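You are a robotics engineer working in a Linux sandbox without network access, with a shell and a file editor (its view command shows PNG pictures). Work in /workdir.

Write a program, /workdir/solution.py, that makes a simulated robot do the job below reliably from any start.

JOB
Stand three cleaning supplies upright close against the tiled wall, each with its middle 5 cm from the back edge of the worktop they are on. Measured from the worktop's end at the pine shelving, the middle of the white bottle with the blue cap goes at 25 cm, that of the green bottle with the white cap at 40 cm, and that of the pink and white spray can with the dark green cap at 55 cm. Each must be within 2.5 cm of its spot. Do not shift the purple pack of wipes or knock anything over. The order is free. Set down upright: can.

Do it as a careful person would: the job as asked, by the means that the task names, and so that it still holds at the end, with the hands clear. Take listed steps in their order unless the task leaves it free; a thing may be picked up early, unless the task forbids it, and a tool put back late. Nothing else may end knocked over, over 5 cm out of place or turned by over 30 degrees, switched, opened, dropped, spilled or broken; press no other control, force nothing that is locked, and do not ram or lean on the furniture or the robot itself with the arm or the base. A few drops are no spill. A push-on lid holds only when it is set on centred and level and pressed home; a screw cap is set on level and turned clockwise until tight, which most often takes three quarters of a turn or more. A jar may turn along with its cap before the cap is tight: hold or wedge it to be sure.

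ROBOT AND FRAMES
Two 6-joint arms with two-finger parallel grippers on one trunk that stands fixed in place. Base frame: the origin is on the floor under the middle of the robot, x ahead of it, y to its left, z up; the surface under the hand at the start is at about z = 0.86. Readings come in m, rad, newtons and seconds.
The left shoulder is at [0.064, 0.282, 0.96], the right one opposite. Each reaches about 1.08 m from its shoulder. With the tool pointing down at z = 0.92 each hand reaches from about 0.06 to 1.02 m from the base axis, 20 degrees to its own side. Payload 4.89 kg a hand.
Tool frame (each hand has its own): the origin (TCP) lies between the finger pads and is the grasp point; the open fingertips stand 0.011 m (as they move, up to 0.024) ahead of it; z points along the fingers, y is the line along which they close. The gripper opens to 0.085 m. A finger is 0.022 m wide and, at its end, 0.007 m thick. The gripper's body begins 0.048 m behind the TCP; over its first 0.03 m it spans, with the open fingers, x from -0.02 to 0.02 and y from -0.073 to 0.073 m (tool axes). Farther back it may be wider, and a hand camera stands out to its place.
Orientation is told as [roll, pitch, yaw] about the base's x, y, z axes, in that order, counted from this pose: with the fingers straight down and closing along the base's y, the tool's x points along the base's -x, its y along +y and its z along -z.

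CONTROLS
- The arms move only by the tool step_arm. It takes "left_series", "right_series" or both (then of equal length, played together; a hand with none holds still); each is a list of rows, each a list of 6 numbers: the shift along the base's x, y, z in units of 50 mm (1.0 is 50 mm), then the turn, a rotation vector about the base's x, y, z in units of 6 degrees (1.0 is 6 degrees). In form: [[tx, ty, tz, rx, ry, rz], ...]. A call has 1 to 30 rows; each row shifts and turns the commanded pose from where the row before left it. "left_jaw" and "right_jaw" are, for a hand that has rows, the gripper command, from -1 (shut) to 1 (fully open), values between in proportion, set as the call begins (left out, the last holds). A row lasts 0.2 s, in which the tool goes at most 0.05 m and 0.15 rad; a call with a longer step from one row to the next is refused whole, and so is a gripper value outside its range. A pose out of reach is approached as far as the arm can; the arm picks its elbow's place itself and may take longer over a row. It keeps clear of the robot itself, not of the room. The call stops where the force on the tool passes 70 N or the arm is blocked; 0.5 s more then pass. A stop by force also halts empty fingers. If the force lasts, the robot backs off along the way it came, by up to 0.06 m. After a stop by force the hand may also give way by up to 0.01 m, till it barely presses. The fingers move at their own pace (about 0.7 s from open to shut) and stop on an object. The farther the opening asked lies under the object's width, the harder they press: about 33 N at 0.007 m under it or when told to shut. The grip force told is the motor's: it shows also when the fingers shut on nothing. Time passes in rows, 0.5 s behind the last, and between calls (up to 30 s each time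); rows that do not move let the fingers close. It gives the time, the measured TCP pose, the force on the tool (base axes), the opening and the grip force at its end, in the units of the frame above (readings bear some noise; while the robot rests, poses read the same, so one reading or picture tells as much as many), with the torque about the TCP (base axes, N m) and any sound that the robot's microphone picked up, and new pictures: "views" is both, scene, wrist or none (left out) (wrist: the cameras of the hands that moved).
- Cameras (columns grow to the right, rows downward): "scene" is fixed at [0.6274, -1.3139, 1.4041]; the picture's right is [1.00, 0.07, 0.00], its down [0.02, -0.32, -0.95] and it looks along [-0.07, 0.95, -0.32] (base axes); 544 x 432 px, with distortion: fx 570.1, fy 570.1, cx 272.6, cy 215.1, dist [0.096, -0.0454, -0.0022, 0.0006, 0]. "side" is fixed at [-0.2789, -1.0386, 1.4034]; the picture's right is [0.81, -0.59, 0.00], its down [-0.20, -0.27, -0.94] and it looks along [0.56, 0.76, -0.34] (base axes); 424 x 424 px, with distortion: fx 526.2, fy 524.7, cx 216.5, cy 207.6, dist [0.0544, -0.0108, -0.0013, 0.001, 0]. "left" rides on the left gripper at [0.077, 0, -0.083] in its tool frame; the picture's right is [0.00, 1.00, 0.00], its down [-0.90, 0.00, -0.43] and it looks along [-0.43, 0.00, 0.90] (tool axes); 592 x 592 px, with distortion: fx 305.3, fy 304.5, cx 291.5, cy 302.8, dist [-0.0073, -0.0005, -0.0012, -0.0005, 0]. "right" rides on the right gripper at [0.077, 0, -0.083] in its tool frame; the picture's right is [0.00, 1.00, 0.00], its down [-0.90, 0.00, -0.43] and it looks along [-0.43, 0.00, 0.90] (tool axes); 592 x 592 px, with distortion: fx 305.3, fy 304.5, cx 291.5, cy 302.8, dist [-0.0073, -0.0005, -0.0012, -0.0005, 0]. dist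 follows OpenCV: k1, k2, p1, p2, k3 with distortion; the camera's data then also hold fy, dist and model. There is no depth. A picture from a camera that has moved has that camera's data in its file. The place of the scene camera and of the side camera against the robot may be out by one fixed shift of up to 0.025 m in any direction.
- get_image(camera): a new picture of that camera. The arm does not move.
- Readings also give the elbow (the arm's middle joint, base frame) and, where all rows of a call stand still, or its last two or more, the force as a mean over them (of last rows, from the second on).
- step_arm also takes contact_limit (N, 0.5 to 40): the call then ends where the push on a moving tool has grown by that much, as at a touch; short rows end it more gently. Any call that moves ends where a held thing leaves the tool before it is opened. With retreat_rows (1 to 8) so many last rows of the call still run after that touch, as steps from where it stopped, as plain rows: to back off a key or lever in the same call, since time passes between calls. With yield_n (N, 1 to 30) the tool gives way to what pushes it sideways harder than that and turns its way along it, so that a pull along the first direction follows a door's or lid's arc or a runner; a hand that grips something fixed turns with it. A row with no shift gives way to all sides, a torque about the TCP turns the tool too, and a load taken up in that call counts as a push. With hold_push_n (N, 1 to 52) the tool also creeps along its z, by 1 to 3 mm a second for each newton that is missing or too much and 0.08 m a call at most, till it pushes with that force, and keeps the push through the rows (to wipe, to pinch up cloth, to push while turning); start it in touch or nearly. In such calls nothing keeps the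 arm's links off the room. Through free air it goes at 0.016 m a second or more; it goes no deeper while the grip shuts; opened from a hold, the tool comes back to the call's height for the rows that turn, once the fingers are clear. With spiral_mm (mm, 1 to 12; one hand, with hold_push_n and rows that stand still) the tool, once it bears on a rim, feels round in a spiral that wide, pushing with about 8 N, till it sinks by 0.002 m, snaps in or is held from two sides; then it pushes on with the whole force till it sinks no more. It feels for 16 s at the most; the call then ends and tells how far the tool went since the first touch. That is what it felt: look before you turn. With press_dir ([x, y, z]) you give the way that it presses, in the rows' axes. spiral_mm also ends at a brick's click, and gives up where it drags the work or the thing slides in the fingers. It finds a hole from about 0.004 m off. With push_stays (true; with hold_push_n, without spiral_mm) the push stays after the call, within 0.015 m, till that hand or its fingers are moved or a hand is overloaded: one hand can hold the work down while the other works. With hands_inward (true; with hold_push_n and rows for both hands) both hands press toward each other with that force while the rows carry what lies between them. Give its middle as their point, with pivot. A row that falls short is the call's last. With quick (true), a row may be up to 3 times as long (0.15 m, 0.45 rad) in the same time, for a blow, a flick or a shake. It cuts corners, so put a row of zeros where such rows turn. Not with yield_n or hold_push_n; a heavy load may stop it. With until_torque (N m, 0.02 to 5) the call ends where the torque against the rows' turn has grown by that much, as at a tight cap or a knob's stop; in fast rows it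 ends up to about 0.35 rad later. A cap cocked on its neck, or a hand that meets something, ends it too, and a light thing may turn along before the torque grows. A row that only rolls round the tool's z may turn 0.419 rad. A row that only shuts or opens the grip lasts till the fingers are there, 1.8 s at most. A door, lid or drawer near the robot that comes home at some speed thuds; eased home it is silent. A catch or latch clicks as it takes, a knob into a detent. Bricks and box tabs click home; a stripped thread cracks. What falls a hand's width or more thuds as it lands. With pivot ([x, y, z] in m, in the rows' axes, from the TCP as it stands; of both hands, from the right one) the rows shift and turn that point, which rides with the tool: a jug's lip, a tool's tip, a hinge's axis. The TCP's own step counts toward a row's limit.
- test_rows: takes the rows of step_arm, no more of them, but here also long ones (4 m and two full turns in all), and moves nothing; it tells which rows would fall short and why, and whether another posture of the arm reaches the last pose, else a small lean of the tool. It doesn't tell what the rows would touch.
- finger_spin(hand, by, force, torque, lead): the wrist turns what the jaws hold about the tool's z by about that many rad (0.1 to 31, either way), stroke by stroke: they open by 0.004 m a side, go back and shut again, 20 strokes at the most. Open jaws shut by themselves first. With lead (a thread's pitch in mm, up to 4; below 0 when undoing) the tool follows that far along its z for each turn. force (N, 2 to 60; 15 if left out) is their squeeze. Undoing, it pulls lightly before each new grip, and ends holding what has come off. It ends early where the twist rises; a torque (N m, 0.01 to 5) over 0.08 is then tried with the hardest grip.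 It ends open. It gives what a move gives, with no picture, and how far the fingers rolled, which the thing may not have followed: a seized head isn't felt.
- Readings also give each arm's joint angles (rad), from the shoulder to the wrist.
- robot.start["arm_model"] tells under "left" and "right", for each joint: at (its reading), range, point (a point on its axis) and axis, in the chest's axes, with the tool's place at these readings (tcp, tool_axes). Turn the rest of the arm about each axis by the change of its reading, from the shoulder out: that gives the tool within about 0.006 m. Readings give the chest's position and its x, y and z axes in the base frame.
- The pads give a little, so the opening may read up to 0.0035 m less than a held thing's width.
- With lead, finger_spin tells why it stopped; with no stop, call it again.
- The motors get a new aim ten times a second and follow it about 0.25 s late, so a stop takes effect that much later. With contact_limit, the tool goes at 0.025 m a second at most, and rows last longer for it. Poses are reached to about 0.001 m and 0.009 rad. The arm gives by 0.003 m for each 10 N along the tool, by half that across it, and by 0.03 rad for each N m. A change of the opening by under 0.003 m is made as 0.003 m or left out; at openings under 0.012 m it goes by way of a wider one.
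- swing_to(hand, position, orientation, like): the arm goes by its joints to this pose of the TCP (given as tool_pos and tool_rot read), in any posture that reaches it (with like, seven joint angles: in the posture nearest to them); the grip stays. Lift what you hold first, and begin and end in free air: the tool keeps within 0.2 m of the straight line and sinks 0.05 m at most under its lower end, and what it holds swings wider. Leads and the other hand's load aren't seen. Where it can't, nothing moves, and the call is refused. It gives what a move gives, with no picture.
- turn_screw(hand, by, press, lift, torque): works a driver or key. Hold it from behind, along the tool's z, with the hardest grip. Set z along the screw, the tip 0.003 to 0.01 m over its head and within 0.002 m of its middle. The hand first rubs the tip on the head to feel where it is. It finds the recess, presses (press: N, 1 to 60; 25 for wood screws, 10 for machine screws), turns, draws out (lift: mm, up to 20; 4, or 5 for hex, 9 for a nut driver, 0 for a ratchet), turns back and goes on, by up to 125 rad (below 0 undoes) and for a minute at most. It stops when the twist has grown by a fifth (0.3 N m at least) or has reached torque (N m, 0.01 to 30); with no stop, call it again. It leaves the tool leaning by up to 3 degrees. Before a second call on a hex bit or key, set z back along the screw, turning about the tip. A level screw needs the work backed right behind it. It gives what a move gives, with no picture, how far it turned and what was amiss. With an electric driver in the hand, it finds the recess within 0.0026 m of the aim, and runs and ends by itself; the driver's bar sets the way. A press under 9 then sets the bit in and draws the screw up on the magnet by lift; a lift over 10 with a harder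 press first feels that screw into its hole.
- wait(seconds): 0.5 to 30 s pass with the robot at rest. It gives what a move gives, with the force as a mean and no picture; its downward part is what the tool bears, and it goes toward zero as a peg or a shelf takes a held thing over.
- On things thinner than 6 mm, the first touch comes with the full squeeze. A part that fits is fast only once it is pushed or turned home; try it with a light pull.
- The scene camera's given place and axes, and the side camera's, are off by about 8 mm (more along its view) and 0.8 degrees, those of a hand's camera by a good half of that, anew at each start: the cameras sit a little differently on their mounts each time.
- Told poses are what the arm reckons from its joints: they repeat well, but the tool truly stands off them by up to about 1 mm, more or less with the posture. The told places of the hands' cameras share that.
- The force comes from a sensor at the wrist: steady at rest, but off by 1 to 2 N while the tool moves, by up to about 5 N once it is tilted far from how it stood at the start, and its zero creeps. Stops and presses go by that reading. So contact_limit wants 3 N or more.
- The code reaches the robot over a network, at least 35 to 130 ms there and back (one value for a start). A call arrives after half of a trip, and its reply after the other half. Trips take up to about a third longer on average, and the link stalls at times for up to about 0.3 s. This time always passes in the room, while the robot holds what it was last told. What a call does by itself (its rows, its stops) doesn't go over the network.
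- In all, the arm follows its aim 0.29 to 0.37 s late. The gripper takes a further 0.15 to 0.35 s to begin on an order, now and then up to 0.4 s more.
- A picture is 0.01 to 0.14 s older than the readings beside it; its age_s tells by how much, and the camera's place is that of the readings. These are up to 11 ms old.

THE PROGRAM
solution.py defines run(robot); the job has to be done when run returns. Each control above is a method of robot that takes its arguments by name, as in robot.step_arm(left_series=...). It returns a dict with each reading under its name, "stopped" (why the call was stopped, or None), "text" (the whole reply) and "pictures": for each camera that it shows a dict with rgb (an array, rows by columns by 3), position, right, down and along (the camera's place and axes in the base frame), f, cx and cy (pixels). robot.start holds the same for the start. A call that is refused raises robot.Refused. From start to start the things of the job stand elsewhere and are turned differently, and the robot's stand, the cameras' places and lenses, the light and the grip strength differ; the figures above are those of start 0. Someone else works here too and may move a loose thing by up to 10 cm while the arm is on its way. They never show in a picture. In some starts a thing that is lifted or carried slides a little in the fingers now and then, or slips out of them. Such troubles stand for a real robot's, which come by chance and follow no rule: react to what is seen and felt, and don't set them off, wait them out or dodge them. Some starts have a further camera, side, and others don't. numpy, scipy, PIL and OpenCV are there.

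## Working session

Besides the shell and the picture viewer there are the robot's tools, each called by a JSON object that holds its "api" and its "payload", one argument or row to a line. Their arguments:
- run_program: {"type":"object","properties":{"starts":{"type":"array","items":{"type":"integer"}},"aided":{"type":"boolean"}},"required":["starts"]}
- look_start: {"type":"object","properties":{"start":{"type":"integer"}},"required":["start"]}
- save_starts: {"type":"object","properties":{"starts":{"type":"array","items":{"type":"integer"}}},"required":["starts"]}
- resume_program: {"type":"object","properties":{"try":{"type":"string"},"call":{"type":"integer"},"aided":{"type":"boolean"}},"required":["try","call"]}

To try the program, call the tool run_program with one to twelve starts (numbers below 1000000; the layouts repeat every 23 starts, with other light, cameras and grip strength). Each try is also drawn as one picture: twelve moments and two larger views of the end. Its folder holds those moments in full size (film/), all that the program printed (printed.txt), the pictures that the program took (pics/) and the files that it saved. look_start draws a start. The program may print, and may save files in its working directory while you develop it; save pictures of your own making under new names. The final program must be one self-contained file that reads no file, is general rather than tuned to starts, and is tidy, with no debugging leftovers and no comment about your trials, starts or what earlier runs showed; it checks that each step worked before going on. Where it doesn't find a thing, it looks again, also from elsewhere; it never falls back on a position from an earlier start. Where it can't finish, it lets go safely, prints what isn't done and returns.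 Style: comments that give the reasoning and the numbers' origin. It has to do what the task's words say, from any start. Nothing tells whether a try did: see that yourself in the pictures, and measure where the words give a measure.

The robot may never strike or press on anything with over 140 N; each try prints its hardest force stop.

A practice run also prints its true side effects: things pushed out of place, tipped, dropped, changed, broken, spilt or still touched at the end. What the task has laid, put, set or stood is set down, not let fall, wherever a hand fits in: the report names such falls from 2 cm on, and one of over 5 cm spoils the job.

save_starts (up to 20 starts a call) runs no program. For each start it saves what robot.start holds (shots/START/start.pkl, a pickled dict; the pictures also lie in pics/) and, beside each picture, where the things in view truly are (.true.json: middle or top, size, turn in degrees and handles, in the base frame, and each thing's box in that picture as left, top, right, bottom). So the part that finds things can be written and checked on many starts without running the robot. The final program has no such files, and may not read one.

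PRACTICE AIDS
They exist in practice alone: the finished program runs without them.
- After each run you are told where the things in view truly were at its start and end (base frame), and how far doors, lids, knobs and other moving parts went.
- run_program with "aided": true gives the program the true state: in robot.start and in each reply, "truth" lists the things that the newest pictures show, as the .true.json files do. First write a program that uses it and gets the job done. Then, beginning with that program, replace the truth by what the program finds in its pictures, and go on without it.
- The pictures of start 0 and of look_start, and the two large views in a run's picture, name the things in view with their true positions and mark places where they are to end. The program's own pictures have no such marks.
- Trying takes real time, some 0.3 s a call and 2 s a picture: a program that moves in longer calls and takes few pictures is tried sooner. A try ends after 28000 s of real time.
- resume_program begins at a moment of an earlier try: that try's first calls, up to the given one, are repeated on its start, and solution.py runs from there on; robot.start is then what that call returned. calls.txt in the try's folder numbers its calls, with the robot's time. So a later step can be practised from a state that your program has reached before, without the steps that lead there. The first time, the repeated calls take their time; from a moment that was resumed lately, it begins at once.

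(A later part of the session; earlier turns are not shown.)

{"api": "run_program", "payload": {
  "starts": [8311,9256,8521,8206,1017,65444,2303,2309,2313,2312,2321,2306]
}}

```text
start 8311: the program ran to its end; ended at 506 s after 219 calls; force stops 0; side effects: none; picture: runs/040_start8311/film.png
truly, at the start (base frame, m): cream cleaner middle [0.299, 0.132, 0.963], turned 0.0 degrees; kitchen unit worktop top [0.641, -0.303, 0.86], turned -90.0 degrees; washing-up liquid middle [0.275, -0.101, 0.972], turned 0.0 degrees; air freshener can middle [0.456, -0.501, 0.957], turned -52.0 degrees; pack of floor wipes middle [0.34, -0.675, 0.886], turned -10.0 degrees; lid middle [0.456, -0.501, 1.05], turned -52.0 degrees; wooden scrubbing brush middle [0.59, 0.18, 0.907], turned 0.0 degrees; cream cleaner flip lid middle [0.299, 0.132, 1.07], turned to -0.0 degrees (shut 0.0, open 150.0); vinegar bowl middle [0.6, -0.44, 0.894], turned 0.0 degrees; sponge middle [0.58, -0.27, 0.876]; spray arm middle [0.595, -0.07, 0.868], turned 84.0 degrees; water mister cap middle [0.784, 0.271, 0.978], turned -70.0 degrees; nail brush middle [0.665, -0.08, 0.877], turned 88.0 degrees; steel scourer middle [0.69, -0.33, 0.877]; towel roll middle [0.666, 0.43, 1.051]; water mister middle [0.784, 0.271, 0.915], turned -70.0 degrees
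truly, at the end (base frame, m): cream cleaner middle [0.985, 0.097, 0.963], turned 20.0 degrees; kitchen unit worktop top [0.641, -0.303, 0.86], turned -90.0 degrees; washing-up liquid middle [0.99, -0.053, 0.972], turned -2.0 degrees; air freshener can middle [0.987, -0.203, 0.957], turned -2.0 degrees; pack of floor wipes middle [0.34, -0.675, 0.886], turned -10.0 degrees
truly, parts that move: cream cleaner flip lid turns from 0 (shut) to 150 (open) degrees: -0 at the start, -0 to -0 on the way, -0 at the end; water mister button slides from 0 (shut) to 4 (open) mm: -0 at the start, -0 to -0 on the way, -0 at the end; vinegar mister button slides from 0 (shut) to 4 (open) mm: -0 at the start, -0 to -0 on the way, -0 at the end; soap mister button slides from 0 (shut) to 4 (open) mm: -0 at the start, -0 to -0 on the way, -0 at the end; top kitchen unit drawer slides from 0 (shut) to 655 (open) mm: 0 at the start, 0 to 0 on the way, 0 at the end; sign slider slides from 0 (shut) to 58 (open) mm: 0 at the start, 0 to 0 on the way, 0 at the end
room 1.038 0.347 0.4
green r h105 t50 w0 yaw -9 op85 ->[0.05 0.4 ] 
  stop t=60 stopped in row 7 (right hand): the held thing left the tool; the comma
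The green bottle needs another try: it slipped out of the fingers.
green r h105 t50 w0 yaw -14 op85 ->[0.05 0.4 ] 
  slid h127 b10 t50
green r h105 t50 w0 yaw -13 op85 ->[0.05 0.4 ] 
  slid h141 b5 t56
spray r h135 t56 w0 yaw -80 op85 ->[0.05 0.55] 
  slid h143 b8 t55
green r h117 t43 w0 yaw 3 op85 ->[0.05 0.4 ] 
  slid h139 b9 t42
green r h117 t43 w0 yaw 0 op85 ->[0.05 0.4 ] 
white r h120 t55 w0 yaw 10 op85 ->[0.05 0.25] 
Done: the white bottle stands 5 mm from its spot.
Done: the green bottle stands 2 mm from its spot.
Done: the spray can stands 5 mm from its spot.
clock 506 real 768 pics 85

start 9256: the program ran to its end; ended at 529 s after 228 calls; force stops 0; side effects: none; picture: runs/040_start9256/film.png
truly, at the start (base frame, m): cream cleaner middle [0.24, 0.183, 0.963], turned 0.0 degrees; kitchen unit worktop top [0.591, -0.253, 0.86], turned -90.0 degrees; washing-up liquid middle [0.246, -0.12, 0.972], turned 0.0 degrees; air freshener can middle [0.334, -0.086, 0.957], turned -105.0 degrees; pack of floor wipes middle [0.335, -0.535, 0.886], turned -151.0 degrees; lid middle [0.334, -0.086, 1.05], turned -105.0 degrees; wooden scrubbing brush middle [0.54, 0.23, 0.907], turned 0.0 degrees; sponge middle [0.53, -0.22, 0.876]; cream cleaner flip lid middle [0.24, 0.183, 1.07], turned to -0.0 degrees (shut 0.0, open 150.0); towel roll middle [0.616, 0.48, 1.051]; vinegar mister cap middle [0.703, 0.37, 0.978], turned -70.0 degrees; water mister button middle [0.734, 0.321, 0.981], slid to -0.0 (shut 0.0, open 0.004); water mister cap middle [0.734, 0.321, 0.978], turned -70.0 degrees; steel scourer middle [0.64, -0.28, 0.877]; sign slider middle [0.592, 0.523, 1.278], slid to 0.0 (shut 0.0, open 0.058); soap mister cap middle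 [0.75, 0.378, 0.978], turned -70.0 degrees
truly, at the end (base frame, m): cream cleaner middle [0.938, 0.147, 0.963], turned -170.0 degrees; kitchen unit worktop top [0.591, -0.253, 0.86], turned -90.0 degrees; washing-up liquid middle [0.938, -0.006, 0.972], turned 3.0 degrees; air freshener can middle [0.937, -0.154, 0.957], turned -169.0 degrees; pack of floor wipes middle [0.335, -0.535, 0.886], turned -151.0 degrees; sesame jar middle [0.582, 0.518, 1.544], turned -90.0 degrees; sign slider middle [0.592, 0.523, 1.278], slid to 0.0 (shut 0.0, open 0.058); dishwasher sign middle [0.621, 0.528, 1.278], turned 0.0 degrees; sesame jar lid middle [0.582, 0.518, 1.683], turned to -0.0 degrees (shut 0.0, open 150.0)
truly, parts that move: cream cleaner flip lid turns from 0 (shut) to 150 (open) degrees: -0 at the start, -0 to 0.1 on the way, -0 at the end; water mister button slides from 0 (shut) to 4 (open) mm: -0 at the start, -0 to -0 on the way, -0 at the end; sign slider slides from 0 (shut) to 58 (open) mm: 0 at the start, 0 to 0 on the way, 0 at the end; vinegar mister button slides from 0 (shut) to 4 (open) mm: -0 at the start, -0 to -0 on the way, -0 at the end; soap mister button slides from 0 (shut) to 4 (open) mm: -0 at the start, -0 to -0 on the way, -0 at the end; sesame jar lid turns from 0 (shut) to 150 (open) degrees: -0 at the start, -0 to -0 on the way, -0 at the end
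room 0.993 0.395 -0.2
green r h105 t50 w0 yaw -11 op85 ->[0.05 0.4 ] 
  slid h141 b6 t50
spray r h138 t49 w0 yaw 0 op85 ->[0.05 0.55] 
  stop t=143 stopped in row 5 (right hand): the held thing left the tool; the comma
The spray can needs another try: it slipped out of the fingers.
  stop t=146 stopped in row 4 (right hand): the held thing left the tool; the comma
spray r h138 t49 w0 yaw 0 op85 ->[0.05 0.55] 
green r h117 t43 w0 yaw 1 op85 ->[0.05 0.4 ] 
white r h120 t55 w0 yaw 181 op85 ->[0.05 0.25] 
  stop t=363 stopped in row 11 (right hand): the held thing left the tool; the comm
The white bottle needs another try: it slipped out of the fingers.
white l h143 t37 w0 yaw 47 op85 ->[0.05 0.25] 
  slid h171 b9 t36
white l h143 t37 w0 yaw 38 op85 ->[0.05 0.25] 
  slid h221 b11 t36
  slid h230 b15 t37
Done: the white bottle stands 4 mm from its spot.
Done: the green bottle stands 1 mm from its spot.
Done: the spray can stands 1 mm from its spot.
clock 528 real 817 pics 88

start 8521: the program ran to its end; ended at 323 s after 152 calls; force stops 0; side effects: none; picture: runs/040_start8521/film.png
truly, at the start (base frame, m): cream cleaner middle [0.441, 0.379, 0.963], turned 0.0 degrees; kitchen unit worktop top [0.591, -0.253, 0.86], turned -90.0 degrees; washing-up liquid middle [0.452, 0.19, 0.972], turned 0.0 degrees; air freshener can middle [0.325, -0.037, 0.957], turned 12.0 degrees; pack of floor wipes middle [0.286, -0.304, 0.886], turned 7.0 degrees; cream cleaner flip lid middle [0.441, 0.379, 1.07], turned to -0.0 degrees (shut 0.0, open 150.0); lid middle [0.325, -0.037, 1.05], turned 12.0 degrees; towel roll middle [0.616, 0.48, 1.051]; nail brush middle [0.615, -0.03, 0.877], turned 88.0 degrees; wooden scrubbing brush middle [0.54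, 0.23, 0.907], turned 0.0 degrees; spray arm middle [0.545, -0.02, 0.868], turned 84.0 degrees; sponge middle [0.53, -0.22, 0.876]; vinegar mister button middle [0.703, 0.37, 0.981], slid to -0.0 (shut 0.0, open 0.004); vinegar mister cap middle [0.703, 0.37, 0.978], turned -70.0 degrees; sign slider middle [0.592, 0.523, 1.278], slid to 0.0 (shut 0.0, open 0.058); water mister button middle [0.734, 0.321, 0.981], slid to -0.0 (shut 0.0, open 0.004)
truly, at the end (base frame, m): cream cleaner middle [0.939, 0.145, 0.963], turned 18.0 degrees; kitchen unit worktop top [0.591, -0.253, 0.86], turned -90.0 degrees; washing-up liquid middle [0.939, -0.005, 0.972], turned 12.0 degrees; air freshener can middle [0.937, -0.155, 0.957], turned -48.0 degrees; pack of floor wipes middle [0.286, -0.304, 0.886], turned 7.0 degrees; sesame jar middle [0.582, 0.518, 1.544], turned -90.0 degrees; sign slider middle [0.592, 0.523, 1.278], slid to 0.0 (shut 0.0, open 0.058); dishwasher sign middle [0.621, 0.528, 1.278], turned 0.0 degrees
truly, parts that move: cream cleaner flip lid turns from 0 (shut) to 150 (open) degrees: -0 at the start, -0 to -0 on the way, -0 at the end; vinegar mister button slides from 0 (shut) to 4 (open) mm: -0 at the start, -0 to -0 on the way, -0 at the end; sign slider slides from 0 (shut) to 58 (open) mm: 0 at the start, 0 to 0 on the way, 0 at the end; water mister button slides from 0 (shut) to 4 (open) mm: -0 at the start, -0 to -0 on the way, -0 at the end; soap mister button slides from 0 (shut) to 4 (open) mm: -0 at the start, -0 to -0 on the way, -0 at the end; top kitchen unit drawer slides from 0 (shut) to 655 (open) mm: 0 at the start, 0 to 0 on the way, 0 at the end
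room 0.993 0.395 -0.1
green r h105 t50 w0 yaw -12 op85 ->[0.05 0.4 ] 
spray r h135 t56 w0 yaw 0 op85 ->[0.05 0.55] 
  slid h142 b10 t56
  stop t=137 stopped in row 10 (right hand): the held thing left the tool; the comm
The spray can needs another try: it slipped out of the fingers.
spray l h138 t49 w0 yaw 0 op85 ->[0.05 0.55] 
white r h120 t55 w0 yaw 7 op85 ->[0.05 0.25] 
Done: the white bottle stands 2 mm from its spot.
Done: the green bottle stands 1 mm from its spot.
Done: the spray can stands 1 mm from its spot.
clock 323 real 536 pics 62

start 8206: the program ran to its end; ended at 507 s after 221 calls; force stops 0; side effects: none; picture: runs/040_start8206/film.png
truly, at the start (base frame, m): cream cleaner middle [0.555, 0.276, 0.963], turned 0.0 degrees; kitchen unit worktop top [0.641, -0.303, 0.86], turned -90.0 degrees; washing-up liquid middle [0.291, 0.008, 0.972], turned 0.0 degrees; air freshener can middle [0.338, 0.087, 0.957], turned -158.0 degrees; pack of floor wipes middle [0.351, -0.359, 0.886], turned 101.0 degrees; cream cleaner flip lid middle [0.555, 0.276, 1.07], turned to -0.0 degrees (shut 0.0, open 150.0); lid middle [0.338, 0.087, 1.05], turned -158.0 degrees; wooden scrubbing brush middle [0.59, 0.18, 0.907], turned 0.0 degrees; towel roll middle [0.666, 0.43, 1.051]; vinegar mister button middle [0.753, 0.32, 0.981], slid to -0.0 (shut 0.0, open 0.004); vinegar mister cap middle [0.753, 0.32, 0.978], turned -70.0 degrees; sign slider middle [0.642, 0.473, 1.278], slid to 0.0 (shut 0.0, open 0.058); water mister button middle [0.784, 0.271, 0.981], slid to -0.0 (shut 0.0, open 0.004); water mister cap middle [0.784, 0.271, 0.978], turned -70.0 degrees; dishwasher sign middle [0.671, 0.478, 1.278], turned 0.0 degrees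; spray arm middle [0.595, -0.07, 0.868], turned 84.0 degrees
truly, at the end (base frame, m): cream cleaner middle [0.989, 0.093, 0.963], turned 31.0 degrees; kitchen unit worktop top [0.641, -0.303, 0.86], turned -90.0 degrees; washing-up liquid middle [0.988, -0.057, 0.972], turned 4.0 degrees; air freshener can middle [0.987, -0.206, 0.957], turned 172.0 degrees; pack of floor wipes middle [0.351, -0.359, 0.886], turned 101.0 degrees; sesame jar middle [0.632, 0.468, 1.544], turned -90.0 degrees; sign slider middle [0.642, 0.473, 1.278], slid to 0.0 (shut 0.0, open 0.058); dishwasher sign middle [0.671, 0.478, 1.278], turned 0.0 degrees
truly, parts that move: cream cleaner flip lid turns from 0 (shut) to 150 (open) degrees: -0 at the start, -0 to -0 on the way, -0 at the end; vinegar mister button slides from 0 (shut) to 4 (open) mm: -0 at the start, -0 to -0 on the way, -0 at the end; sign slider slides from 0 (shut) to 58 (open) mm: 0 at the start, 0 to 0 on the way, 0 at the end; water mister button slides from 0 (shut) to 4 (open) mm: -0 at the start, -0 to -0 on the way, -0 at the end; soap mister button slides from 0 (shut) to 4 (open) mm: -0 at the start, -0 to -0 on the way, -0 at the end
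room 1.043 0.343 -0.1
green r h105 t50 w0 yaw 3 op85 ->[0.05 0.4 ] 
  slid h127 b14 t50
green r h105 t50 w0 yaw 1 op68 ->[0.05 0.4 ] 
  slid h128 b11 t50
green r h105 t50 w0 yaw 0 op68 ->[0.05 0.4 ] 
  slid h134 b7 t49
spray r h135 t56 w0 yaw 0 op85 ->[0.05 0.55] 
green r h117 t43 w0 yaw 5 op85 ->[0.05 0.4 ] 
white r h120 t55 w0 yaw -2 op67 ->[0.05 0.25] 
  stop t=392 stopped in row 7 (right hand): the held thing left the tool; the comma
The white bottle needs another try: it slipped out of the fingers.
white r h120 t55 w0 yaw -2 op67 ->[0.05 0.25] 
Done: the white bottle stands 3 mm from its spot.
Done: the green bottle stands 3 mm from its spot.
Done: the spray can stands 2 mm from its spot.
clock 506 real 743 pics 84

start 1017: the program ran to its end; ended at 480 s after 217 calls; force stops 0; side effects: none; picture: runs/040_start1017/film.png
truly, at the start (base frame, m): cream cleaner middle [0.463, 0.246, 0.963], turned 0.0 degrees; kitchen unit worktop top [0.591, -0.203, 0.86], turned -90.0 degrees; washing-up liquid middle [0.293, 0.178, 0.972], turned 0.0 degrees; air freshener can middle [0.228, -0.119, 0.957], turned 71.0 degrees; pack of floor wipes middle [0.337, -0.414, 0.886], turned -171.0 degrees; cream cleaner flip lid middle [0.463, 0.246, 1.07], turned to -0.0 degrees (shut 0.0, open 150.0); wooden scrubbing brush middle [0.54, 0.28, 0.907], turned 0.0 degrees; steel scourer middle [0.64, -0.23, 0.877]; sponge middle [0.53, -0.17, 0.876]; vinegar bowl middle [0.55, -0.34, 0.894], turned 0.0 degrees; water jug middle [0.78, -0.34, 0.965], turned -160.0 degrees; water mister button middle [0.734, 0.371, 0.981], slid to -0.0 (shut 0.0, open 0.004); water mister cap middle [0.734, 0.371, 0.978], turned -70.0 degrees; vinegar mister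 cap middle [0.703, 0.42, 0.978], turned -70.0 degrees; towel roll middle [0.616, 0.53, 1.051]; soap mister cap middle [0.75, 0.428, 0.978], turned -70.0 degrees
truly, at the end (base frame, m): cream cleaner middle [0.935, 0.194, 0.963], turned 178.0 degrees; kitchen unit worktop top [0.591, -0.203, 0.86], turned -90.0 degrees; washing-up liquid middle [0.936, 0.045, 0.972], turned 180.0 degrees; air freshener can middle [0.938, -0.106, 0.957], turned 60.0 degrees; pack of floor wipes middle [0.337, -0.414, 0.886], turned -171.0 degrees; sesame jar middle [0.582, 0.568, 1.544], turned -90.0 degrees; sign slider middle [0.592, 0.573, 1.278], slid to 0.0 (shut 0.0, open 0.058)
truly, parts that move: cream cleaner flip lid turns from 0 (shut) to 150 (open) degrees: -0 at the start, -0 to -0 on the way, -0 at the end; water mister button slides from 0 (shut) to 4 (open) mm: -0 at the start, -0 to -0 on the way, -0 at the end; sign slider slides from 0 (shut) to 58 (open) mm: 0 at the start, 0 to 0 on the way, 0 at the end; vinegar mister button slides from 0 (shut) to 4 (open) mm: -0 at the start, -0 to -0 on the way, -0 at the end; soap mister button slides from 0 (shut) to 4 (open) mm: -0 at the start, -0 to -0 on the way, -0 at the end
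room 0.993 0.446 -0.2
spray r h138 t49 w0 yaw -20 op85 ->[0.05 0.55] 
white l h143 t37 w0 yaw -2 op85 ->[0.05 0.25] 
  slid h166 b11 t36
white l h143 t37 w0 yaw -3 op85 ->[0.05 0.25] 
  stop t=195 stopped in row 6 (left hand): the held thing left the tool; the comman
The white bottle needs another try: it slipped out of the fingers.
white l h100 t52 w0 yaw -169 op85 ->[0.05 0.25] 
  lies [0.369 0.278 0.04 ] -169 E 0
  stop t=281 stopped in row 4 (left hand): the held thing left the tool; the comman
The white bottle needs another try: it slipped out of the fingers.
  stop t=284 stopped in row 3 (left hand): the held thing left the tool; the comman
white l h143 t37 w0 yaw 18 op85 ->[0.05 0.25] 
  slid h150 b11 t37
green r h105 t50 w0 yaw 178 op85 ->[0.05 0.4 ] 
Done: the white bottle stands 5 mm from its spot.
Done: the green bottle stands 3 mm from its spot.
Done: the spray can stands 2 mm from its spot.
clock 480 real 779 pics 86

start 65444: the program ran to its end; ended at 472 s after 201 calls; force stops 0; side effects: none; picture: runs/040_start65444/film.png
truly, at the start (base frame, m): cream cleaner middle [0.318, 0.048, 0.963], turned 0.0 degrees; kitchen unit worktop top [0.641, -0.303, 0.86], turned -90.0 degrees; washing-up liquid middle [0.853, -0.149, 0.885], turned 150.0 degrees; air freshener can middle [0.442, -0.351, 0.957], turned -45.0 degrees; pack of floor wipes middle [0.354, -0.67, 0.886], turned 89.0 degrees; lid middle [0.442, -0.351, 1.05], turned -45.0 degrees; cream cleaner flip lid middle [0.318, 0.048, 1.07], turned to -0.0 degrees (shut 0.0, open 150.0); wooden scrubbing brush middle [0.59, 0.18, 0.907], turned 0.0 degrees; sponge middle [0.58, -0.27, 0.876]; steel scourer middle [0.69, -0.33, 0.877]; towel roll middle [0.666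, 0.43, 1.051]; vinegar bowl middle [0.6, -0.44, 0.894], turned 0.0 degrees; vinegar mister cap middle [0.753, 0.32, 0.978], turned -70.0 degrees; water mister button middle [0.784, 0.271, 0.981], slid to -0.0 (shut 0.0, open 0.004); water mister cap middle [0.784, 0.271, 0.978], turned -70.0 degrees; soap mister button middle [0.8, 0.328, 0.981], slid to -0.0 (shut 0.0, open 0.004)
truly, at the end (base frame, m): cream cleaner middle [0.987, 0.092, 0.963], turned 31.0 degrees; kitchen unit worktop top [0.641, -0.303, 0.86], turned -90.0 degrees; washing-up liquid middle [0.989, -0.056, 0.973], turned -157.0 degrees; air freshener can middle [0.986, -0.205, 0.957], turned -18.0 degrees; pack of floor wipes middle [0.354, -0.67, 0.886], turned 89.0 degrees; sesame jar middle [0.632, 0.468, 1.544], turned -90.0 degrees
truly, parts that move: cream cleaner flip lid turns from 0 (shut) to 150 (open) degrees: -0 at the start, -0 to -0 on the way, -0 at the end; water mister button slides from 0 (shut) to 4 (open) mm: -0 at the start, -0 to -0 on the way, -0 at the end; soap mister button slides from 0 (shut) to 4 (open) mm: -0 at the start, -0 to -0 on the way, -0 at the end; vinegar mister button slides from 0 (shut) to 4 (open) mm: -0 at the start, -0 to -0 on the way, -0 at the end; top kitchen unit drawer slides from 0 (shut) to 655 (open) mm: 0 at the start, 0 to 0 on the way, 0 at the end; second kitchen unit drawer slides from 0 (shut) to 655 (open) mm: 0 at the start, 0 to 0 on the way, 0 at the end; sign slider slides from 0 (shut) to 58 (open) mm: 0 at the start, 0 to 0 on the way, 0 at the end
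room 1.043 0.343 -0.0
green r h100 t78 w1 yaw 59 op85 ->[0.37 0.52] lying
  lies [0.186 0.493 0.023] 59  0
green r h100 t58 w1 yaw 59 op85 ->[0.34 0.46] 
  lies [0.313 0.42  0.023] 59  0
  slid h101 b4 t51
green r h130 t36 w0 yaw 38 op85 ->[0.05 0.4 ] 
  slid h158 b9 t36
green r h130 t36 w0 yaw 35 op85 ->[0.05 0.4 ] 
spray r h135 t56 w0 yaw -59 op85 ->[0.05 0.55] 
white r h120 t55 w0 yaw -1 op85 ->[0.05 0.25] 
Done: the white bottle stands 3 mm from its spot.
Done: the green bottle stands 2 mm from its spot.
Done: the spray can stands 3 mm from its spot.
clock 472 real 735 pics 81

start 2303: the program ran to its end; ended at 369 s after 175 calls; force stops 0; side effects: none; picture: runs/040_start2303/film.png
truly, at the start (base frame, m): cream cleaner middle [0.118, 0.122, 0.82], turned -20.0 degrees; kitchen unit worktop top [0.591, -0.203, 0.86], turned -90.0 degrees; washing-up liquid middle [0.397, 0.0, 0.972], turned 0.0 degrees; air freshener can middle [0.383, 0.151, 0.957], turned -107.0 degrees; pack of floor wipes middle [0.338, -0.381, 0.886], turned 48.0 degrees; lid middle [0.383, 0.151, 1.05], turned -107.0 degrees; wooden scrubbing brush middle [0.54, 0.28, 0.907], turned 0.0 degrees; sponge middle [0.53, -0.17, 0.876]; steel scourer middle [0.64, -0.23, 0.877]; towel roll middle [0.616, 0.53, 1.051]; vinegar mister button middle [0.703, 0.42, 0.981], slid to -0.0 (shut 0.0, open 0.004); vinegar mister cap middle [0.703, 0.42, 0.978], turned -70.0 degrees; vinegar bowl middle [0.55, -0.34, 0.894], turned 0.0 degrees; water mister button middle [0.734, 0.371, 0.981], slid to -0.0 (shut 0.0, open 0.004); water mister cap middle [0.734, 0.371, 0.978], turned -70.0 degrees; soap mister button middle [0.75, 0.428, 0.981], slid to -0.0 (shut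 0.0, open 0.004)
truly, at the end (base frame, m): cream cleaner middle [0.938, 0.196, 0.963], turned 130.0 degrees; kitchen unit worktop top [0.591, -0.203, 0.86], turned -90.0 degrees; washing-up liquid middle [0.938, 0.046, 0.972], turned 0.0 degrees; air freshener can middle [0.939, -0.103, 0.957], turned -148.0 degrees; pack of floor wipes middle [0.338, -0.381, 0.886], turned 48.0 degrees; sign slider middle [0.592, 0.573, 1.278], slid to 0.0 (shut 0.0, open 0.058)
truly, parts that move: vinegar mister button slides from 0 (shut) to 4 (open) mm: -0 at the start, -0 to -0 on the way, -0 at the end; water mister button slides from 0 (shut) to 4 (open) mm: -0 at the start, -0 to -0 on the way, -0 at the end; soap mister button slides from 0 (shut) to 4 (open) mm: -0 at the start, -0 to -0 on the way, -0 at the end; sign slider slides from 0 (shut) to 58 (open) mm: 0 at the start, 0 to 0 on the way, 0 at the end; cream cleaner flip lid turns from 0 (shut) to 150 (open) degrees: 0 at the start, 0 to 0 on the way, -0 at the end; top kitchen unit drawer slides from 0 (shut) to 655 (open) mm: 0 at the start, 0 to 0 on the way, 0 at the end; second kitchen unit drawer slides from 0 (shut) to 655 (open) mm: 0 at the start, 0 to 0 on the way, 0 at the end
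room 0.991 0.446 0.2
white l h100 t52 w1 yaw -108 op85 ->[0.05 0.25] 
  lies [ 0.875  0.327 -0.04 ] -108  0
  slid h101 b11 t51
green l h105 t50 w0 yaw 0 op85 ->[0.05 0.4 ] 
spray l h135 t56 w0 yaw 20 op85 ->[0.05 0.55] 
  slid h159 b8 t55
spray l h135 t56 w0 yaw 20 op85 ->[0.05 0.55] 
  stop t=265 stopped in row 7 (left hand): the held thing left the tool; the comman
The spray can needs another try: it slipped out of the fingers.
spray l h135 t56 w0 yaw 20 op85 ->[0.05 0.55] 
Done: the white bottle stands 3 mm from its spot.
Done: the green bottle stands 4 mm from its spot.
Done: the spray can stands 2 mm from its spot.
clock 369 real 600 pics 70

start 2309: the program ran to its end; ended at 642 s after 246 calls; force stops 0; side effects: none; picture: runs/040_start2309/film.png
truly, at the start (base frame, m): cream cleaner middle [0.318, 0.048, 0.963], turned 0.0 degrees; kitchen unit worktop top [0.641, -0.303, 0.86], turned -90.0 degrees; washing-up liquid middle [0.853, -0.149, 0.885], turned 150.0 degrees; air freshener can middle [0.442, -0.351, 0.957], turned -45.0 degrees; pack of floor wipes middle [0.354, -0.67, 0.886], turned 89.0 degrees; cream cleaner flip lid middle [0.318, 0.048, 1.07], turned to -0.0 degrees (shut 0.0, open 150.0); lid middle [0.442, -0.351, 1.05], turned -45.0 degrees; sponge middle [0.58, -0.27, 0.876]; vinegar bowl middle [0.6, -0.44, 0.894], turned 0.0 degrees; wooden scrubbing brush middle [0.59, 0.18, 0.907], turned 0.0 degrees; steel scourer middle [0.69, -0.33, 0.877]; spray arm middle [0.595, -0.07, 0.868], turned 84.0 degrees; mug middle [0.59, -0.61, 0.907], turned 150.0 degrees
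truly, at the end (base frame, m): cream cleaner middle [0.988, 0.093, 0.963], turned 28.0 degrees; kitchen unit worktop top [0.641, -0.303, 0.86], turned -90.0 degrees; washing-up liquid middle [0.991, -0.057, 0.973], turned 3.0 degrees; air freshener can middle [0.987, -0.206, 0.957], turned -14.0 degrees; pack of floor wipes middle [0.354, -0.67, 0.886], turned 89.0 degrees; sign slider middle [0.642, 0.473, 1.278], slid to 0.0 (shut 0.0, open 0.058)
truly, parts that move: cream cleaner flip lid turns from 0 (shut) to 150 (open) degrees: -0 at the start, -0 to -0 on the way, -0 at the end; sign slider slides from 0 (shut) to 58 (open) mm: 0 at the start, 0 to 0 on the way, 0 at the end; water mister button slides from 0 (shut) to 4 (open) mm: -0 at the start, -0 to -0 on the way, -0 at the end; vinegar mister button slides from 0 (shut) to 4 (open) mm: -0 at the start, -0 to -0 on the way, -0 at the end; soap mister button slides from 0 (shut) to 4 (open) mm: -0 at the start, -0 to -0 on the way, -0 at the end; top kitchen unit drawer slides from 0 (shut) to 655 (open) mm: 0 at the start, 0 to 0 on the way, 0 at the end; second kitchen unit drawer slides from 0 (shut) to 655 (open) mm: 0 at the start, 0 to 0 on the way, 0 at the end
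room 1.042 0.343 0.0
green r h100 t78 w1 yaw 60 op85 ->[0.37 0.52] lying
  lies [0.187 0.494 0.023] 60  0
  slid h99 b2 t86
green r h100 t52 w1 yaw 63 op85 ->[0.35 0.34] 
  lies [0.321 0.433 0.023] 63  0
  stop t=126 stopped in row 5 (right hand): the force on the tool changed by as muc
The green bottle needs another try: the right arm was stopped: stopped in row 5 (right hand): the force on the tool changed by as much as was asked; the commanded pose now lies on the row's line, as far along as the tool got.
green r h100 t52 w1 yaw 63 op85 ->[0.35 0.34] 
  lies [0.32  0.433 0.023] 63  0
  stop t=181 stopped in row 5 (right hand): the force on the tool changed by as muc
The green bottle needs another try: the right arm was stopped: stopped in row 5 (right hand): the force on the tool changed by as much as was asked; the commanded pose now lies on the row's line, as far along as the tool got.
green r h100 t52 w1 yaw 62 op85 ->[0.35 0.34] 
  lies [0.321 0.433 0.023] 62  0
  stop t=243 stopped in row 5 (right hand): the force on the tool changed by as muc
The green bottle needs another try: the right arm was stopped: stopped in row 5 (right hand): the force on the tool changed by as much as was asked; the commanded pose now lies on the row's line, as far along as the tool got.
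green r h25 t90 w1 yaw 62 op85 ->[0.36 0.58] DRAG
  lies [0.321 0.433 0.023] 62  0
green r h100 t52 w1 yaw 64 op85 ->[0.21 0.45] 
  lies [0.306 0.482 0.023] 64  0
green r h105 t50 w0 yaw 39 op85 ->[0.05 0.4 ] 
spray r h135 t56 w0 yaw -59 op85 ->[0.05 0.55] 
white r h120 t55 w0 yaw 1 op85 ->[0.05 0.25] 
Done: the white bottle stands 3 mm from its spot.
Done: the green bottle stands 2 mm from its spot.
Done: the spray can stands 4 mm from its spot.
clock 642 real 975 pics 94

start 2313: the program ran to its end; ended at 413 s after 166 calls; force stops 0; side effects: none; picture: runs/040_start2313/film.png
truly, at the start (base frame, m): cream cleaner middle [0.528, 0.534, 0.963], turned 0.0 degrees; kitchen unit worktop top [0.591, -0.053, 0.86], turned -90.0 degrees; washing-up liquid middle [0.272, 0.446, 0.972], turned 0.0 degrees; air freshener can middle [0.263, 0.097, 0.957], turned -17.0 degrees; pack of floor wipes middle [0.321, -0.152, 0.886], turned 141.0 degrees; cream cleaner flip lid middle [0.528, 0.534, 1.07], turned to -0.0 degrees (shut 0.0, open 150.0); towel roll middle [0.616, 0.68, 1.051]; vinegar mister button middle [0.703, 0.57, 0.981], slid to -0.0 (shut 0.0, open 0.004); vinegar mister cap middle [0.703, 0.57, 0.978], turned -70.0 degrees; water mister button middle [0.734, 0.521, 0.981], slid to -0.0 (shut 0.0, open 0.004); water mister cap middle [0.734, 0.521, 0.978], turned -70.0 degrees; sign slider middle [0.592, 0.723, 1.278], slid to 0.0 (shut 0.0, open 0.058); dishwasher sign middle [0.621, 0.728, 1.278], turned 0.0 degrees; soap mister button middle [0.75, 0.578, 0.981], slid to -0.0 (shut 0.0, open 0.004); soap mister cap middle [0.75, 0.578, 0.978], turned -70.0 degrees; lid middle [0.263, 0.097, 1.05], turned -17.0 degrees
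truly, at the end (base frame, m): cream cleaner middle [0.938, 0.343, 0.963], turned 28.0 degrees; kitchen unit worktop top [0.591, -0.053, 0.86], turned -90.0 degrees; washing-up liquid middle [0.938, 0.192, 0.972], turned -172.0 degrees; air freshener can middle [0.935, 0.042, 0.957], turned -37.0 degrees; pack of floor wipes middle [0.321, -0.152, 0.886], turned 141.0 degrees
truly, parts that move: cream cleaner flip lid turns from 0 (shut) to 150 (open) degrees: -0 at the start, -0 to -0 on the way, -0 at the end; vinegar mister button slides from 0 (shut) to 4 (open) mm: -0 at the start, -0 to -0 on the way, -0 at the end; water mister button slides from 0 (shut) to 4 (open) mm: -0 at the start, -0 to -0 on the way, -0 at the end; sign slider slides from 0 (shut) to 58 (open) mm: 0 at the start, 0 to 0 on the way, 0 at the end; soap mister button slides from 0 (shut) to 4 (open) mm: -0 at the start, -0 to -0 on the way, -0 at the end
room 0.992 0.592 -0.1
spray l h135 t56 w0 yaw 20 op85 ->[0.05 0.55] 
green l h117 t43 w0 yaw 156 op85 ->[0.05 0.4 ] 
The green bottle needs another try: it is turned otherwise than it seemed.
green l h105 t50 w0 yaw 171 op85 ->[0.05 0.4 ] 
white l h143 t37 w1 yaw 89 op85 ->[0.46 0.16] 
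white l h120 t55 w0 yaw 47 op85 ->[0.05 0.25] 
Done: the white bottle stands 3 mm from its spot.
Done: the green bottle stands 5 mm from its spot.
Done: the spray can stands 5 mm from its spot.
clock 413 real 636 pics 66

start 2312: the program ran to its end; ended at 511 s after 228 calls; force stops 0; side effects: none; picture: runs/040_start2312/film.png
truly, at the start (base frame, m): cream cleaner middle [0.551, 0.404, 0.963], turned 0.0 degrees; kitchen unit worktop top [0.641, -0.203, 0.86], turned -90.0 degrees; washing-up liquid middle [0.376, 0.124, 0.972], turned 0.0 degrees; air freshener can middle [0.387, 0.021, 0.957], turned 129.0 degrees; pack of floor wipes middle [0.334, -0.153, 0.886], turned -42.0 degrees; cream cleaner flip lid middle [0.551, 0.404, 1.07], turned to -0.0 degrees (shut 0.0, open 150.0); wooden scrubbing brush middle [0.59, 0.28, 0.907], turned 0.0 degrees; sponge middle [0.58, -0.17, 0.876]; lid middle [0.387, 0.021, 1.05], turned 129.0 degrees; steel scourer middle [0.69, -0.23, 0.877]; vinegar bowl middle [0.6, -0.34, 0.894], turned 0.0 degrees; nail brush middle [0.665, 0.02, 0.877], turned 88.0 degrees; vinegar mister button middle [0.753, 0.42, 0.981], slid to -0.0 (shut 0.0, open 0.004); towel roll middle [0.666, 0.53, 1.051]; vinegar mister cap middle [0.753, 0.42, 0.978], turned -70.0 degrees; spray arm middle [0.595, 0.03, 0.868], turned 84.0 degrees
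truly, at the end (base frame, m): cream cleaner middle [0.987, 0.194, 0.963], turned 38.0 degrees; kitchen unit worktop top [0.641, -0.203, 0.86], turned -90.0 degrees; washing-up liquid middle [0.987, 0.047, 0.973], turned -1.0 degrees; air freshener can middle [0.988, -0.106, 0.957], turned 115.0 degrees; pack of floor wipes middle [0.334, -0.153, 0.886], turned -42.0 degrees; sesame jar middle [0.632, 0.568, 1.544], turned -90.0 degrees
truly, parts that move: cream cleaner flip lid turns from 0 (shut) to 150 (open) degrees: -0 at the start, -0 to -0 on the way, -0 at the end; vinegar mister button slides from 0 (shut) to 4 (open) mm: -0 at the start, -0 to -0 on the way, -0 at the end; sign slider slides from 0 (shut) to 58 (open) mm: 0 at the start, 0 to 0 on the way, 0 at the end; water mister button slides from 0 (shut) to 4 (open) mm: -0 at the start, -0 to -0 on the way, -0 at the end; soap mister button slides from 0 (shut) to 4 (open) mm: -0 at the start, -0 to -0 on the way, -0 at the end; top kitchen unit drawer slides from 0 (shut) to 655 (open) mm: 0 at the start, 0 to 0 on the way, 0 at the end; second kitchen unit drawer slides from 0 (shut) to 655 (open) mm: 0 at the start, 0 to 0 on the way, 0 at the end
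room 1.042 0.446 0.1
green r h105 t50 w0 yaw 0 op85 ->[0.05 0.4 ] 
  slid h127 b10 t50
green l h105 t50 w0 yaw 1 op85 ->[0.05 0.4 ] 
  slid h151 b14 t50
  slid h159 b17 t51
spray r h135 t56 w0 yaw 0 op85 ->[0.05 0.55] 
  slid h162 b6 t54
spray r h135 t56 w0 yaw 0 op85 ->[0.05 0.55] 
  slid h207 b11 t55
white l h143 t37 w1 yaw 88 op85 ->[0.49 0.09] 
white l h143 t37 w0 yaw 0 op85 ->[0.05 0.25] 
  stop t=401 stopped in row 7 (left hand): the held thing left the tool; the comman
The white bottle needs another try: it slipped out of the fingers.
white l h120 t55 w0 yaw 41 op85 ->[0.05 0.25] 
  slid h127 b13 t56
Done: the white bottle stands 3 mm from its spot.
Done: the green bottle stands 6 mm from its spot.
Done: the spray can stands 4 mm from its spot.
clock 511 real 787 pics 90

start 2321: the program ran to its end; ended at 559 s after 241 calls; force stops 1, the hardest at 70 N; side effects: none; picture: runs/040_start2321/film.png
truly, at the start (base frame, m): cream cleaner middle [0.425, 0.03, 0.963], turned 0.0 degrees; kitchen unit worktop top [0.591, -0.303, 0.86], turned -90.0 degrees; washing-up liquid middle [0.274, -0.331, 0.972], turned 0.0 degrees; air freshener can middle [0.406, -0.175, 0.957], turned -132.0 degrees; pack of floor wipes middle [0.296, -0.562, 0.886], turned 173.0 degrees; cream cleaner flip lid middle [0.425, 0.03, 1.07], turned to -0.0 degrees (shut 0.0, open 150.0); lid middle [0.406, -0.175, 1.05], turned -132.0 degrees; wooden scrubbing brush middle [0.54, 0.18, 0.907], turned 0.0 degrees; sponge middle [0.53, -0.27, 0.876]; vinegar bowl middle [0.55, -0.44, 0.894], turned 0.0 degrees; steel scourer middle [0.64, -0.33, 0.877]; towel roll middle [0.616, 0.43, 1.051]; vinegar mister cap middle [0.703, 0.32, 0.978], turned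 -70.0 degrees; water mister button middle [0.734, 0.271, 0.981], slid to -0.0 (shut 0.0, open 0.004); water mister cap middle [0.734, 0.271, 0.978], turned -70.0 degrees; spray arm middle [0.545, -0.07, 0.868], turned 84.0 degrees
truly, at the end (base frame, m): cream cleaner middle [0.937, 0.094, 0.963], turned 28.0 degrees; kitchen unit worktop top [0.591, -0.303, 0.86], turned -90.0 degrees; washing-up liquid middle [0.938, -0.056, 0.972], turned 172.0 degrees; air freshener can middle [0.937, -0.204, 0.957], turned -89.0 degrees; pack of floor wipes middle [0.296, -0.562, 0.886], turned 173.0 degrees; sign slider middle [0.592, 0.473, 1.278], slid to 0.0 (shut 0.0, open 0.058)
truly, parts that move: cream cleaner flip lid turns from 0 (shut) to 150 (open) degrees: -0 at the start, -0 to -0 on the way, -0 at the end; water mister button slides from 0 (shut) to 4 (open) mm: -0 at the start, -0 to -0 on the way, -0 at the end; sign slider slides from 0 (shut) to 58 (open) mm: 0 at the start, 0 to 0 on the way, 0 at the end; vinegar mister button slides from 0 (shut) to 4 (open) mm: -0 at the start, -0 to -0 on the way, -0 at the end; soap mister button slides from 0 (shut) to 4 (open) mm: -0 at the start, -0 to -0 on the way, -0 at the end; top kitchen unit drawer slides from 0 (shut) to 655 (open) mm: 0 at the start, 0 to 0 on the way, 0 at the end; second kitchen unit drawer slides from 0 (shut) to 655 (open) mm: 0 at the start, 0 to 0 on the way, 0 at the end
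room 0.993 0.344 -0.1
white r h120 t55 w0 yaw 2 op85 ->[0.05 0.25] 
  stop t=55 stopped in row 7 (right hand): the held thing left the tool; the comma
The white bottle needs another try: it slipped out of the fingers.
white r h120 t55 w0 yaw -14 op85 ->[0.05 0.25] 
  slid h148 b11 t55
white r h120 t55 w0 yaw -14 op85 ->[0.05 0.25] 
  slid h143 b9 t54
white r h120 t55 w0 yaw -13 op85 ->[0.05 0.25] 
spray r h135 t56 w0 yaw -40 op85 ->[0.05 0.55] 
  stop t=316 stopped in row 8 (right hand): the force on the tool passed its limit 
  slid h207 b6 t55
spray r h135 t56 w0 yaw -59 op85 ->[0.05 0.55] 
green l h105 t50 w0 yaw -165 op85 ->[0.05 0.4 ] 
  slid h130 b12 t49
green l h105 t50 w0 yaw -163 op85 ->[0.05 0.4 ] 
Done: the white bottle stands 4 mm from its spot.
Done: the green bottle stands 2 mm from its spot.
Done: the spray can stands 1 mm from its spot.
clock 559 real 853 pics 91

start 2306: the program ran to its end; ended at 1105 s after 486 calls; force stops 0; side effects: none; picture: runs/040_start2306/film.png
truly, at the start (base frame, m): cream cleaner middle [0.277, 0.185, 0.963], turned 0.0 degrees; kitchen unit worktop top [0.591, -0.253, 0.86], turned -90.0 degrees; washing-up liquid middle [0.554, 0.154, 0.972], turned 0.0 degrees; air freshener can middle [0.424, -0.192, 0.957], turned -64.0 degrees; pack of floor wipes middle [0.332, -0.516, 0.886], turned -168.0 degrees; lid middle [0.424, -0.192, 1.05], turned -64.0 degrees; cream cleaner flip lid middle [0.277, 0.185, 1.07], turned to -0.0 degrees (shut 0.0, open 150.0); sponge middle [0.53, -0.22, 0.876]; nail brush middle [0.615, -0.03, 0.877], turned 88.0 degrees; wooden scrubbing brush middle [0.54, 0.23, 0.907], turned 0.0 degrees; spray arm middle [0.545, -0.02, 0.868], turned 84.0 degrees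; steel scourer middle [0.64, -0.28, 0.877]; vinegar bowl middle [0.55, -0.39, 0.894], turned 0.0 degrees; water mister button middle [0.734, 0.321, 0.981], slid to -0.0 (shut 0.0, open 0.004); water mister cap middle [0.734, 0.321, 0.978], turned -70.0 degrees; towel roll middle [0.616, 0.48, 1.051]
truly, at the end (base frame, m): cream cleaner middle [0.937, 0.147, 0.963], turned -161.0 degrees; kitchen unit worktop top [0.591, -0.253, 0.86], turned -90.0 degrees; washing-up liquid middle [0.938, -0.005, 0.973], turned 178.0 degrees; air freshener can middle [0.939, -0.153, 0.957], turned -96.0 degrees; pack of floor wipes middle [0.332, -0.516, 0.886], turned -168.0 degrees; sesame jar middle [0.582, 0.518, 1.544], turned -90.0 degrees; sign slider middle [0.592, 0.523, 1.278], slid to 0.0 (shut 0.0, open 0.058); dishwasher sign middle [0.621, 0.528, 1.278], turned 0.0 degrees
truly, parts that move: cream cleaner flip lid turns from 0 (shut) to 150 (open) degrees: -0 at the start, -0 to -0 on the way, -0 at the end; water mister button slides from 0 (shut) to 4 (open) mm: -0 at the start, -0 to -0 on the way, -0 at the end; sign slider slides from 0 (shut) to 58 (open) mm: 0 at the start, 0 to 0 on the way, 0 at the end; vinegar mister button slides from 0 (shut) to 4 (open) mm: -0 at the start, -0 to -0 on the way, -0 at the end; soap mister button slides from 0 (shut) to 4 (open) mm: -0 at the start, -0 to -0 on the way, -0 at the end
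room 0.991 0.396 0.1
green r h105 t50 w0 yaw 0 op85 ->[0.05 0.4 ] 
  stop t=61 stopped in row 5 (right hand): the held thing left the tool; the comma
The green bottle needs another try: it slipped out of the fingers.
green r h100 t90 w0 yaw -2 op85 ->[0.3 0.3] lying
  lies [0.172 0.391 0.036] -2 E 0
  stop t=130 stopped in row 12 (right hand): the force on the tool changed by as mu
  slid h105 b22 t75
green r h100 t58 w0 yaw -43 op85 ->[0.05 0.4 ] 
  lies [0.22  0.384 0.036] -43 E 0
  stop t=186 stopped in row 8 (right hand): the arm was blocked (upper arm on somet
green r h100 t58 w0 yaw -43 op85 ->[0.05 0.4 ] 
  lies [0.219 0.385 0.036] -43 E 0
The green bottle needs another try: it is not where it was.
  stop t=251 stopped in row 5 (right hand): the arm was blocked (upper arm on somet
green r h100 t65 w1 yaw -45 op85 ->[0.28 0.51] 
  lies [0.206 0.435 0.023] -45  0
  stop t=319 stopped in row 10 (right hand): the held thing left the tool; the comm
The green bottle needs another try: it slipped out of the fingers.
green l h100 t115 w1 yaw -73 op85 ->[0.32 0.54] lying
  lies [0.249 0.501 0.023] -73  0
green r h100 t65 w1 yaw -28 op85 ->[0.26 0.57] 
  lies [0.217 0.597 0.023] -28  0
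green r h130 t36 w0 yaw -1 op85 ->[0.05 0.4 ] 
spray r h138 t49 w0 yaw -20 op85 ->[0.05 0.55] 
  slid h162 b9 t48
spray r h138 t49 w0 yaw -20 op85 ->[0.05 0.55] 
  slid h163 b8 t48
spray r h138 t49 w0 yaw -20 op85 ->[0.05 0.55] 
  slid h155 b9 t48
spray r h138 t49 w0 yaw -20 op85 ->[0.05 0.55] 
  slid h157 b7 t47
spray r h138 t49 w0 yaw -20 op85 ->[0.05 0.55] 
  stop t=795 stopped in row 7 (right hand): the held thing left the tool; the comma
The spray can needs another try: it slipped out of the fingers.
spray r h138 t49 w0 yaw -20 op85 ->[0.05 0.55] 
  slid h187 b9 t56
spray r h135 t56 w0 yaw 0 op85 ->[0.05 0.55] 
  slid h163 b10 t56
spray r h135 t56 w0 yaw -20 op85 ->[0.05 0.55] 
white r h120 t55 w0 yaw 179 op85 ->[0.05 0.25] 
Done: the white bottle stands 4 mm from its spot.
Done: the green bottle stands 5 mm from its spot.
Done: the spray can stands 2 mm from its spot.
clock 1105 real 1568 pics 183
```

```bash
cd /workdir && ls && wc -l src/*.py && cp -r src src_v22 && ls runs | tail -15
```

```text
build.sh
draw.py
ds.py
e1.py
e2.py
e3.py
ed.py
kin.py
lg.sh
lidprep.py
mkcases.py
mkfit.py
mkforce.py
mktest.py
mont.py
ov.py
pics
runs
shots
showlog.py
solution.py
solution_v19.py
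solution_v20.py
solution_v21.py
sp.py
src
src_v11
src_v13
src_v15
src_v16
src_v18
src_v19
src_v20
src_v21
start0
t1.py
t12.py
t126.py
t127.py
tall.py
tall2.py
tall3.py
tcal.py
tcol.py
tdbg.py
tdrag.py
tedge.py
tedge2.py
tfall.py
tfind.py
tfing.py
tgeo.py
tgrip.py
thand.py
tjob.py
tlid.py
tlie.py
tlie2.py
tmaps.py
tmount.py
tmov.py
tmoved.py
tortho.py
tplan.py
tpress.py
tpress2.py
tr.py
troom.py
tshape.py
tshape2.py
tshow.py
tslides.py
tstage.py
tstat.py
ttrack.py
tturn.py
twatch.py
tyaw.py
vis.py
   272 src/a_head.py
   336 src/b_see.py
   518 src/c_plan.py
   108 src/d_body.py
   406 src/e_job.py
    62 src/x_aided.py
    16 src/x_collect.py
    53 src/x_offsets.py
    20 src/y_drop.py
    18 src/z_can.py
    12 src/z_can2.py
    69 src/z_dev.py
     5 src/z_go.py
    22 src/z_lidtest.py
    19 src/z_rake1.py
  1936 total
037_start8101
038_start8311
039_start9256
040_start1017
040_start2303
040_start2306
040_start2309
040_start2312
040_start2313
040_start2321
040_start65444
040_start8206
040_start8311
040_start8521
040_start9256
```

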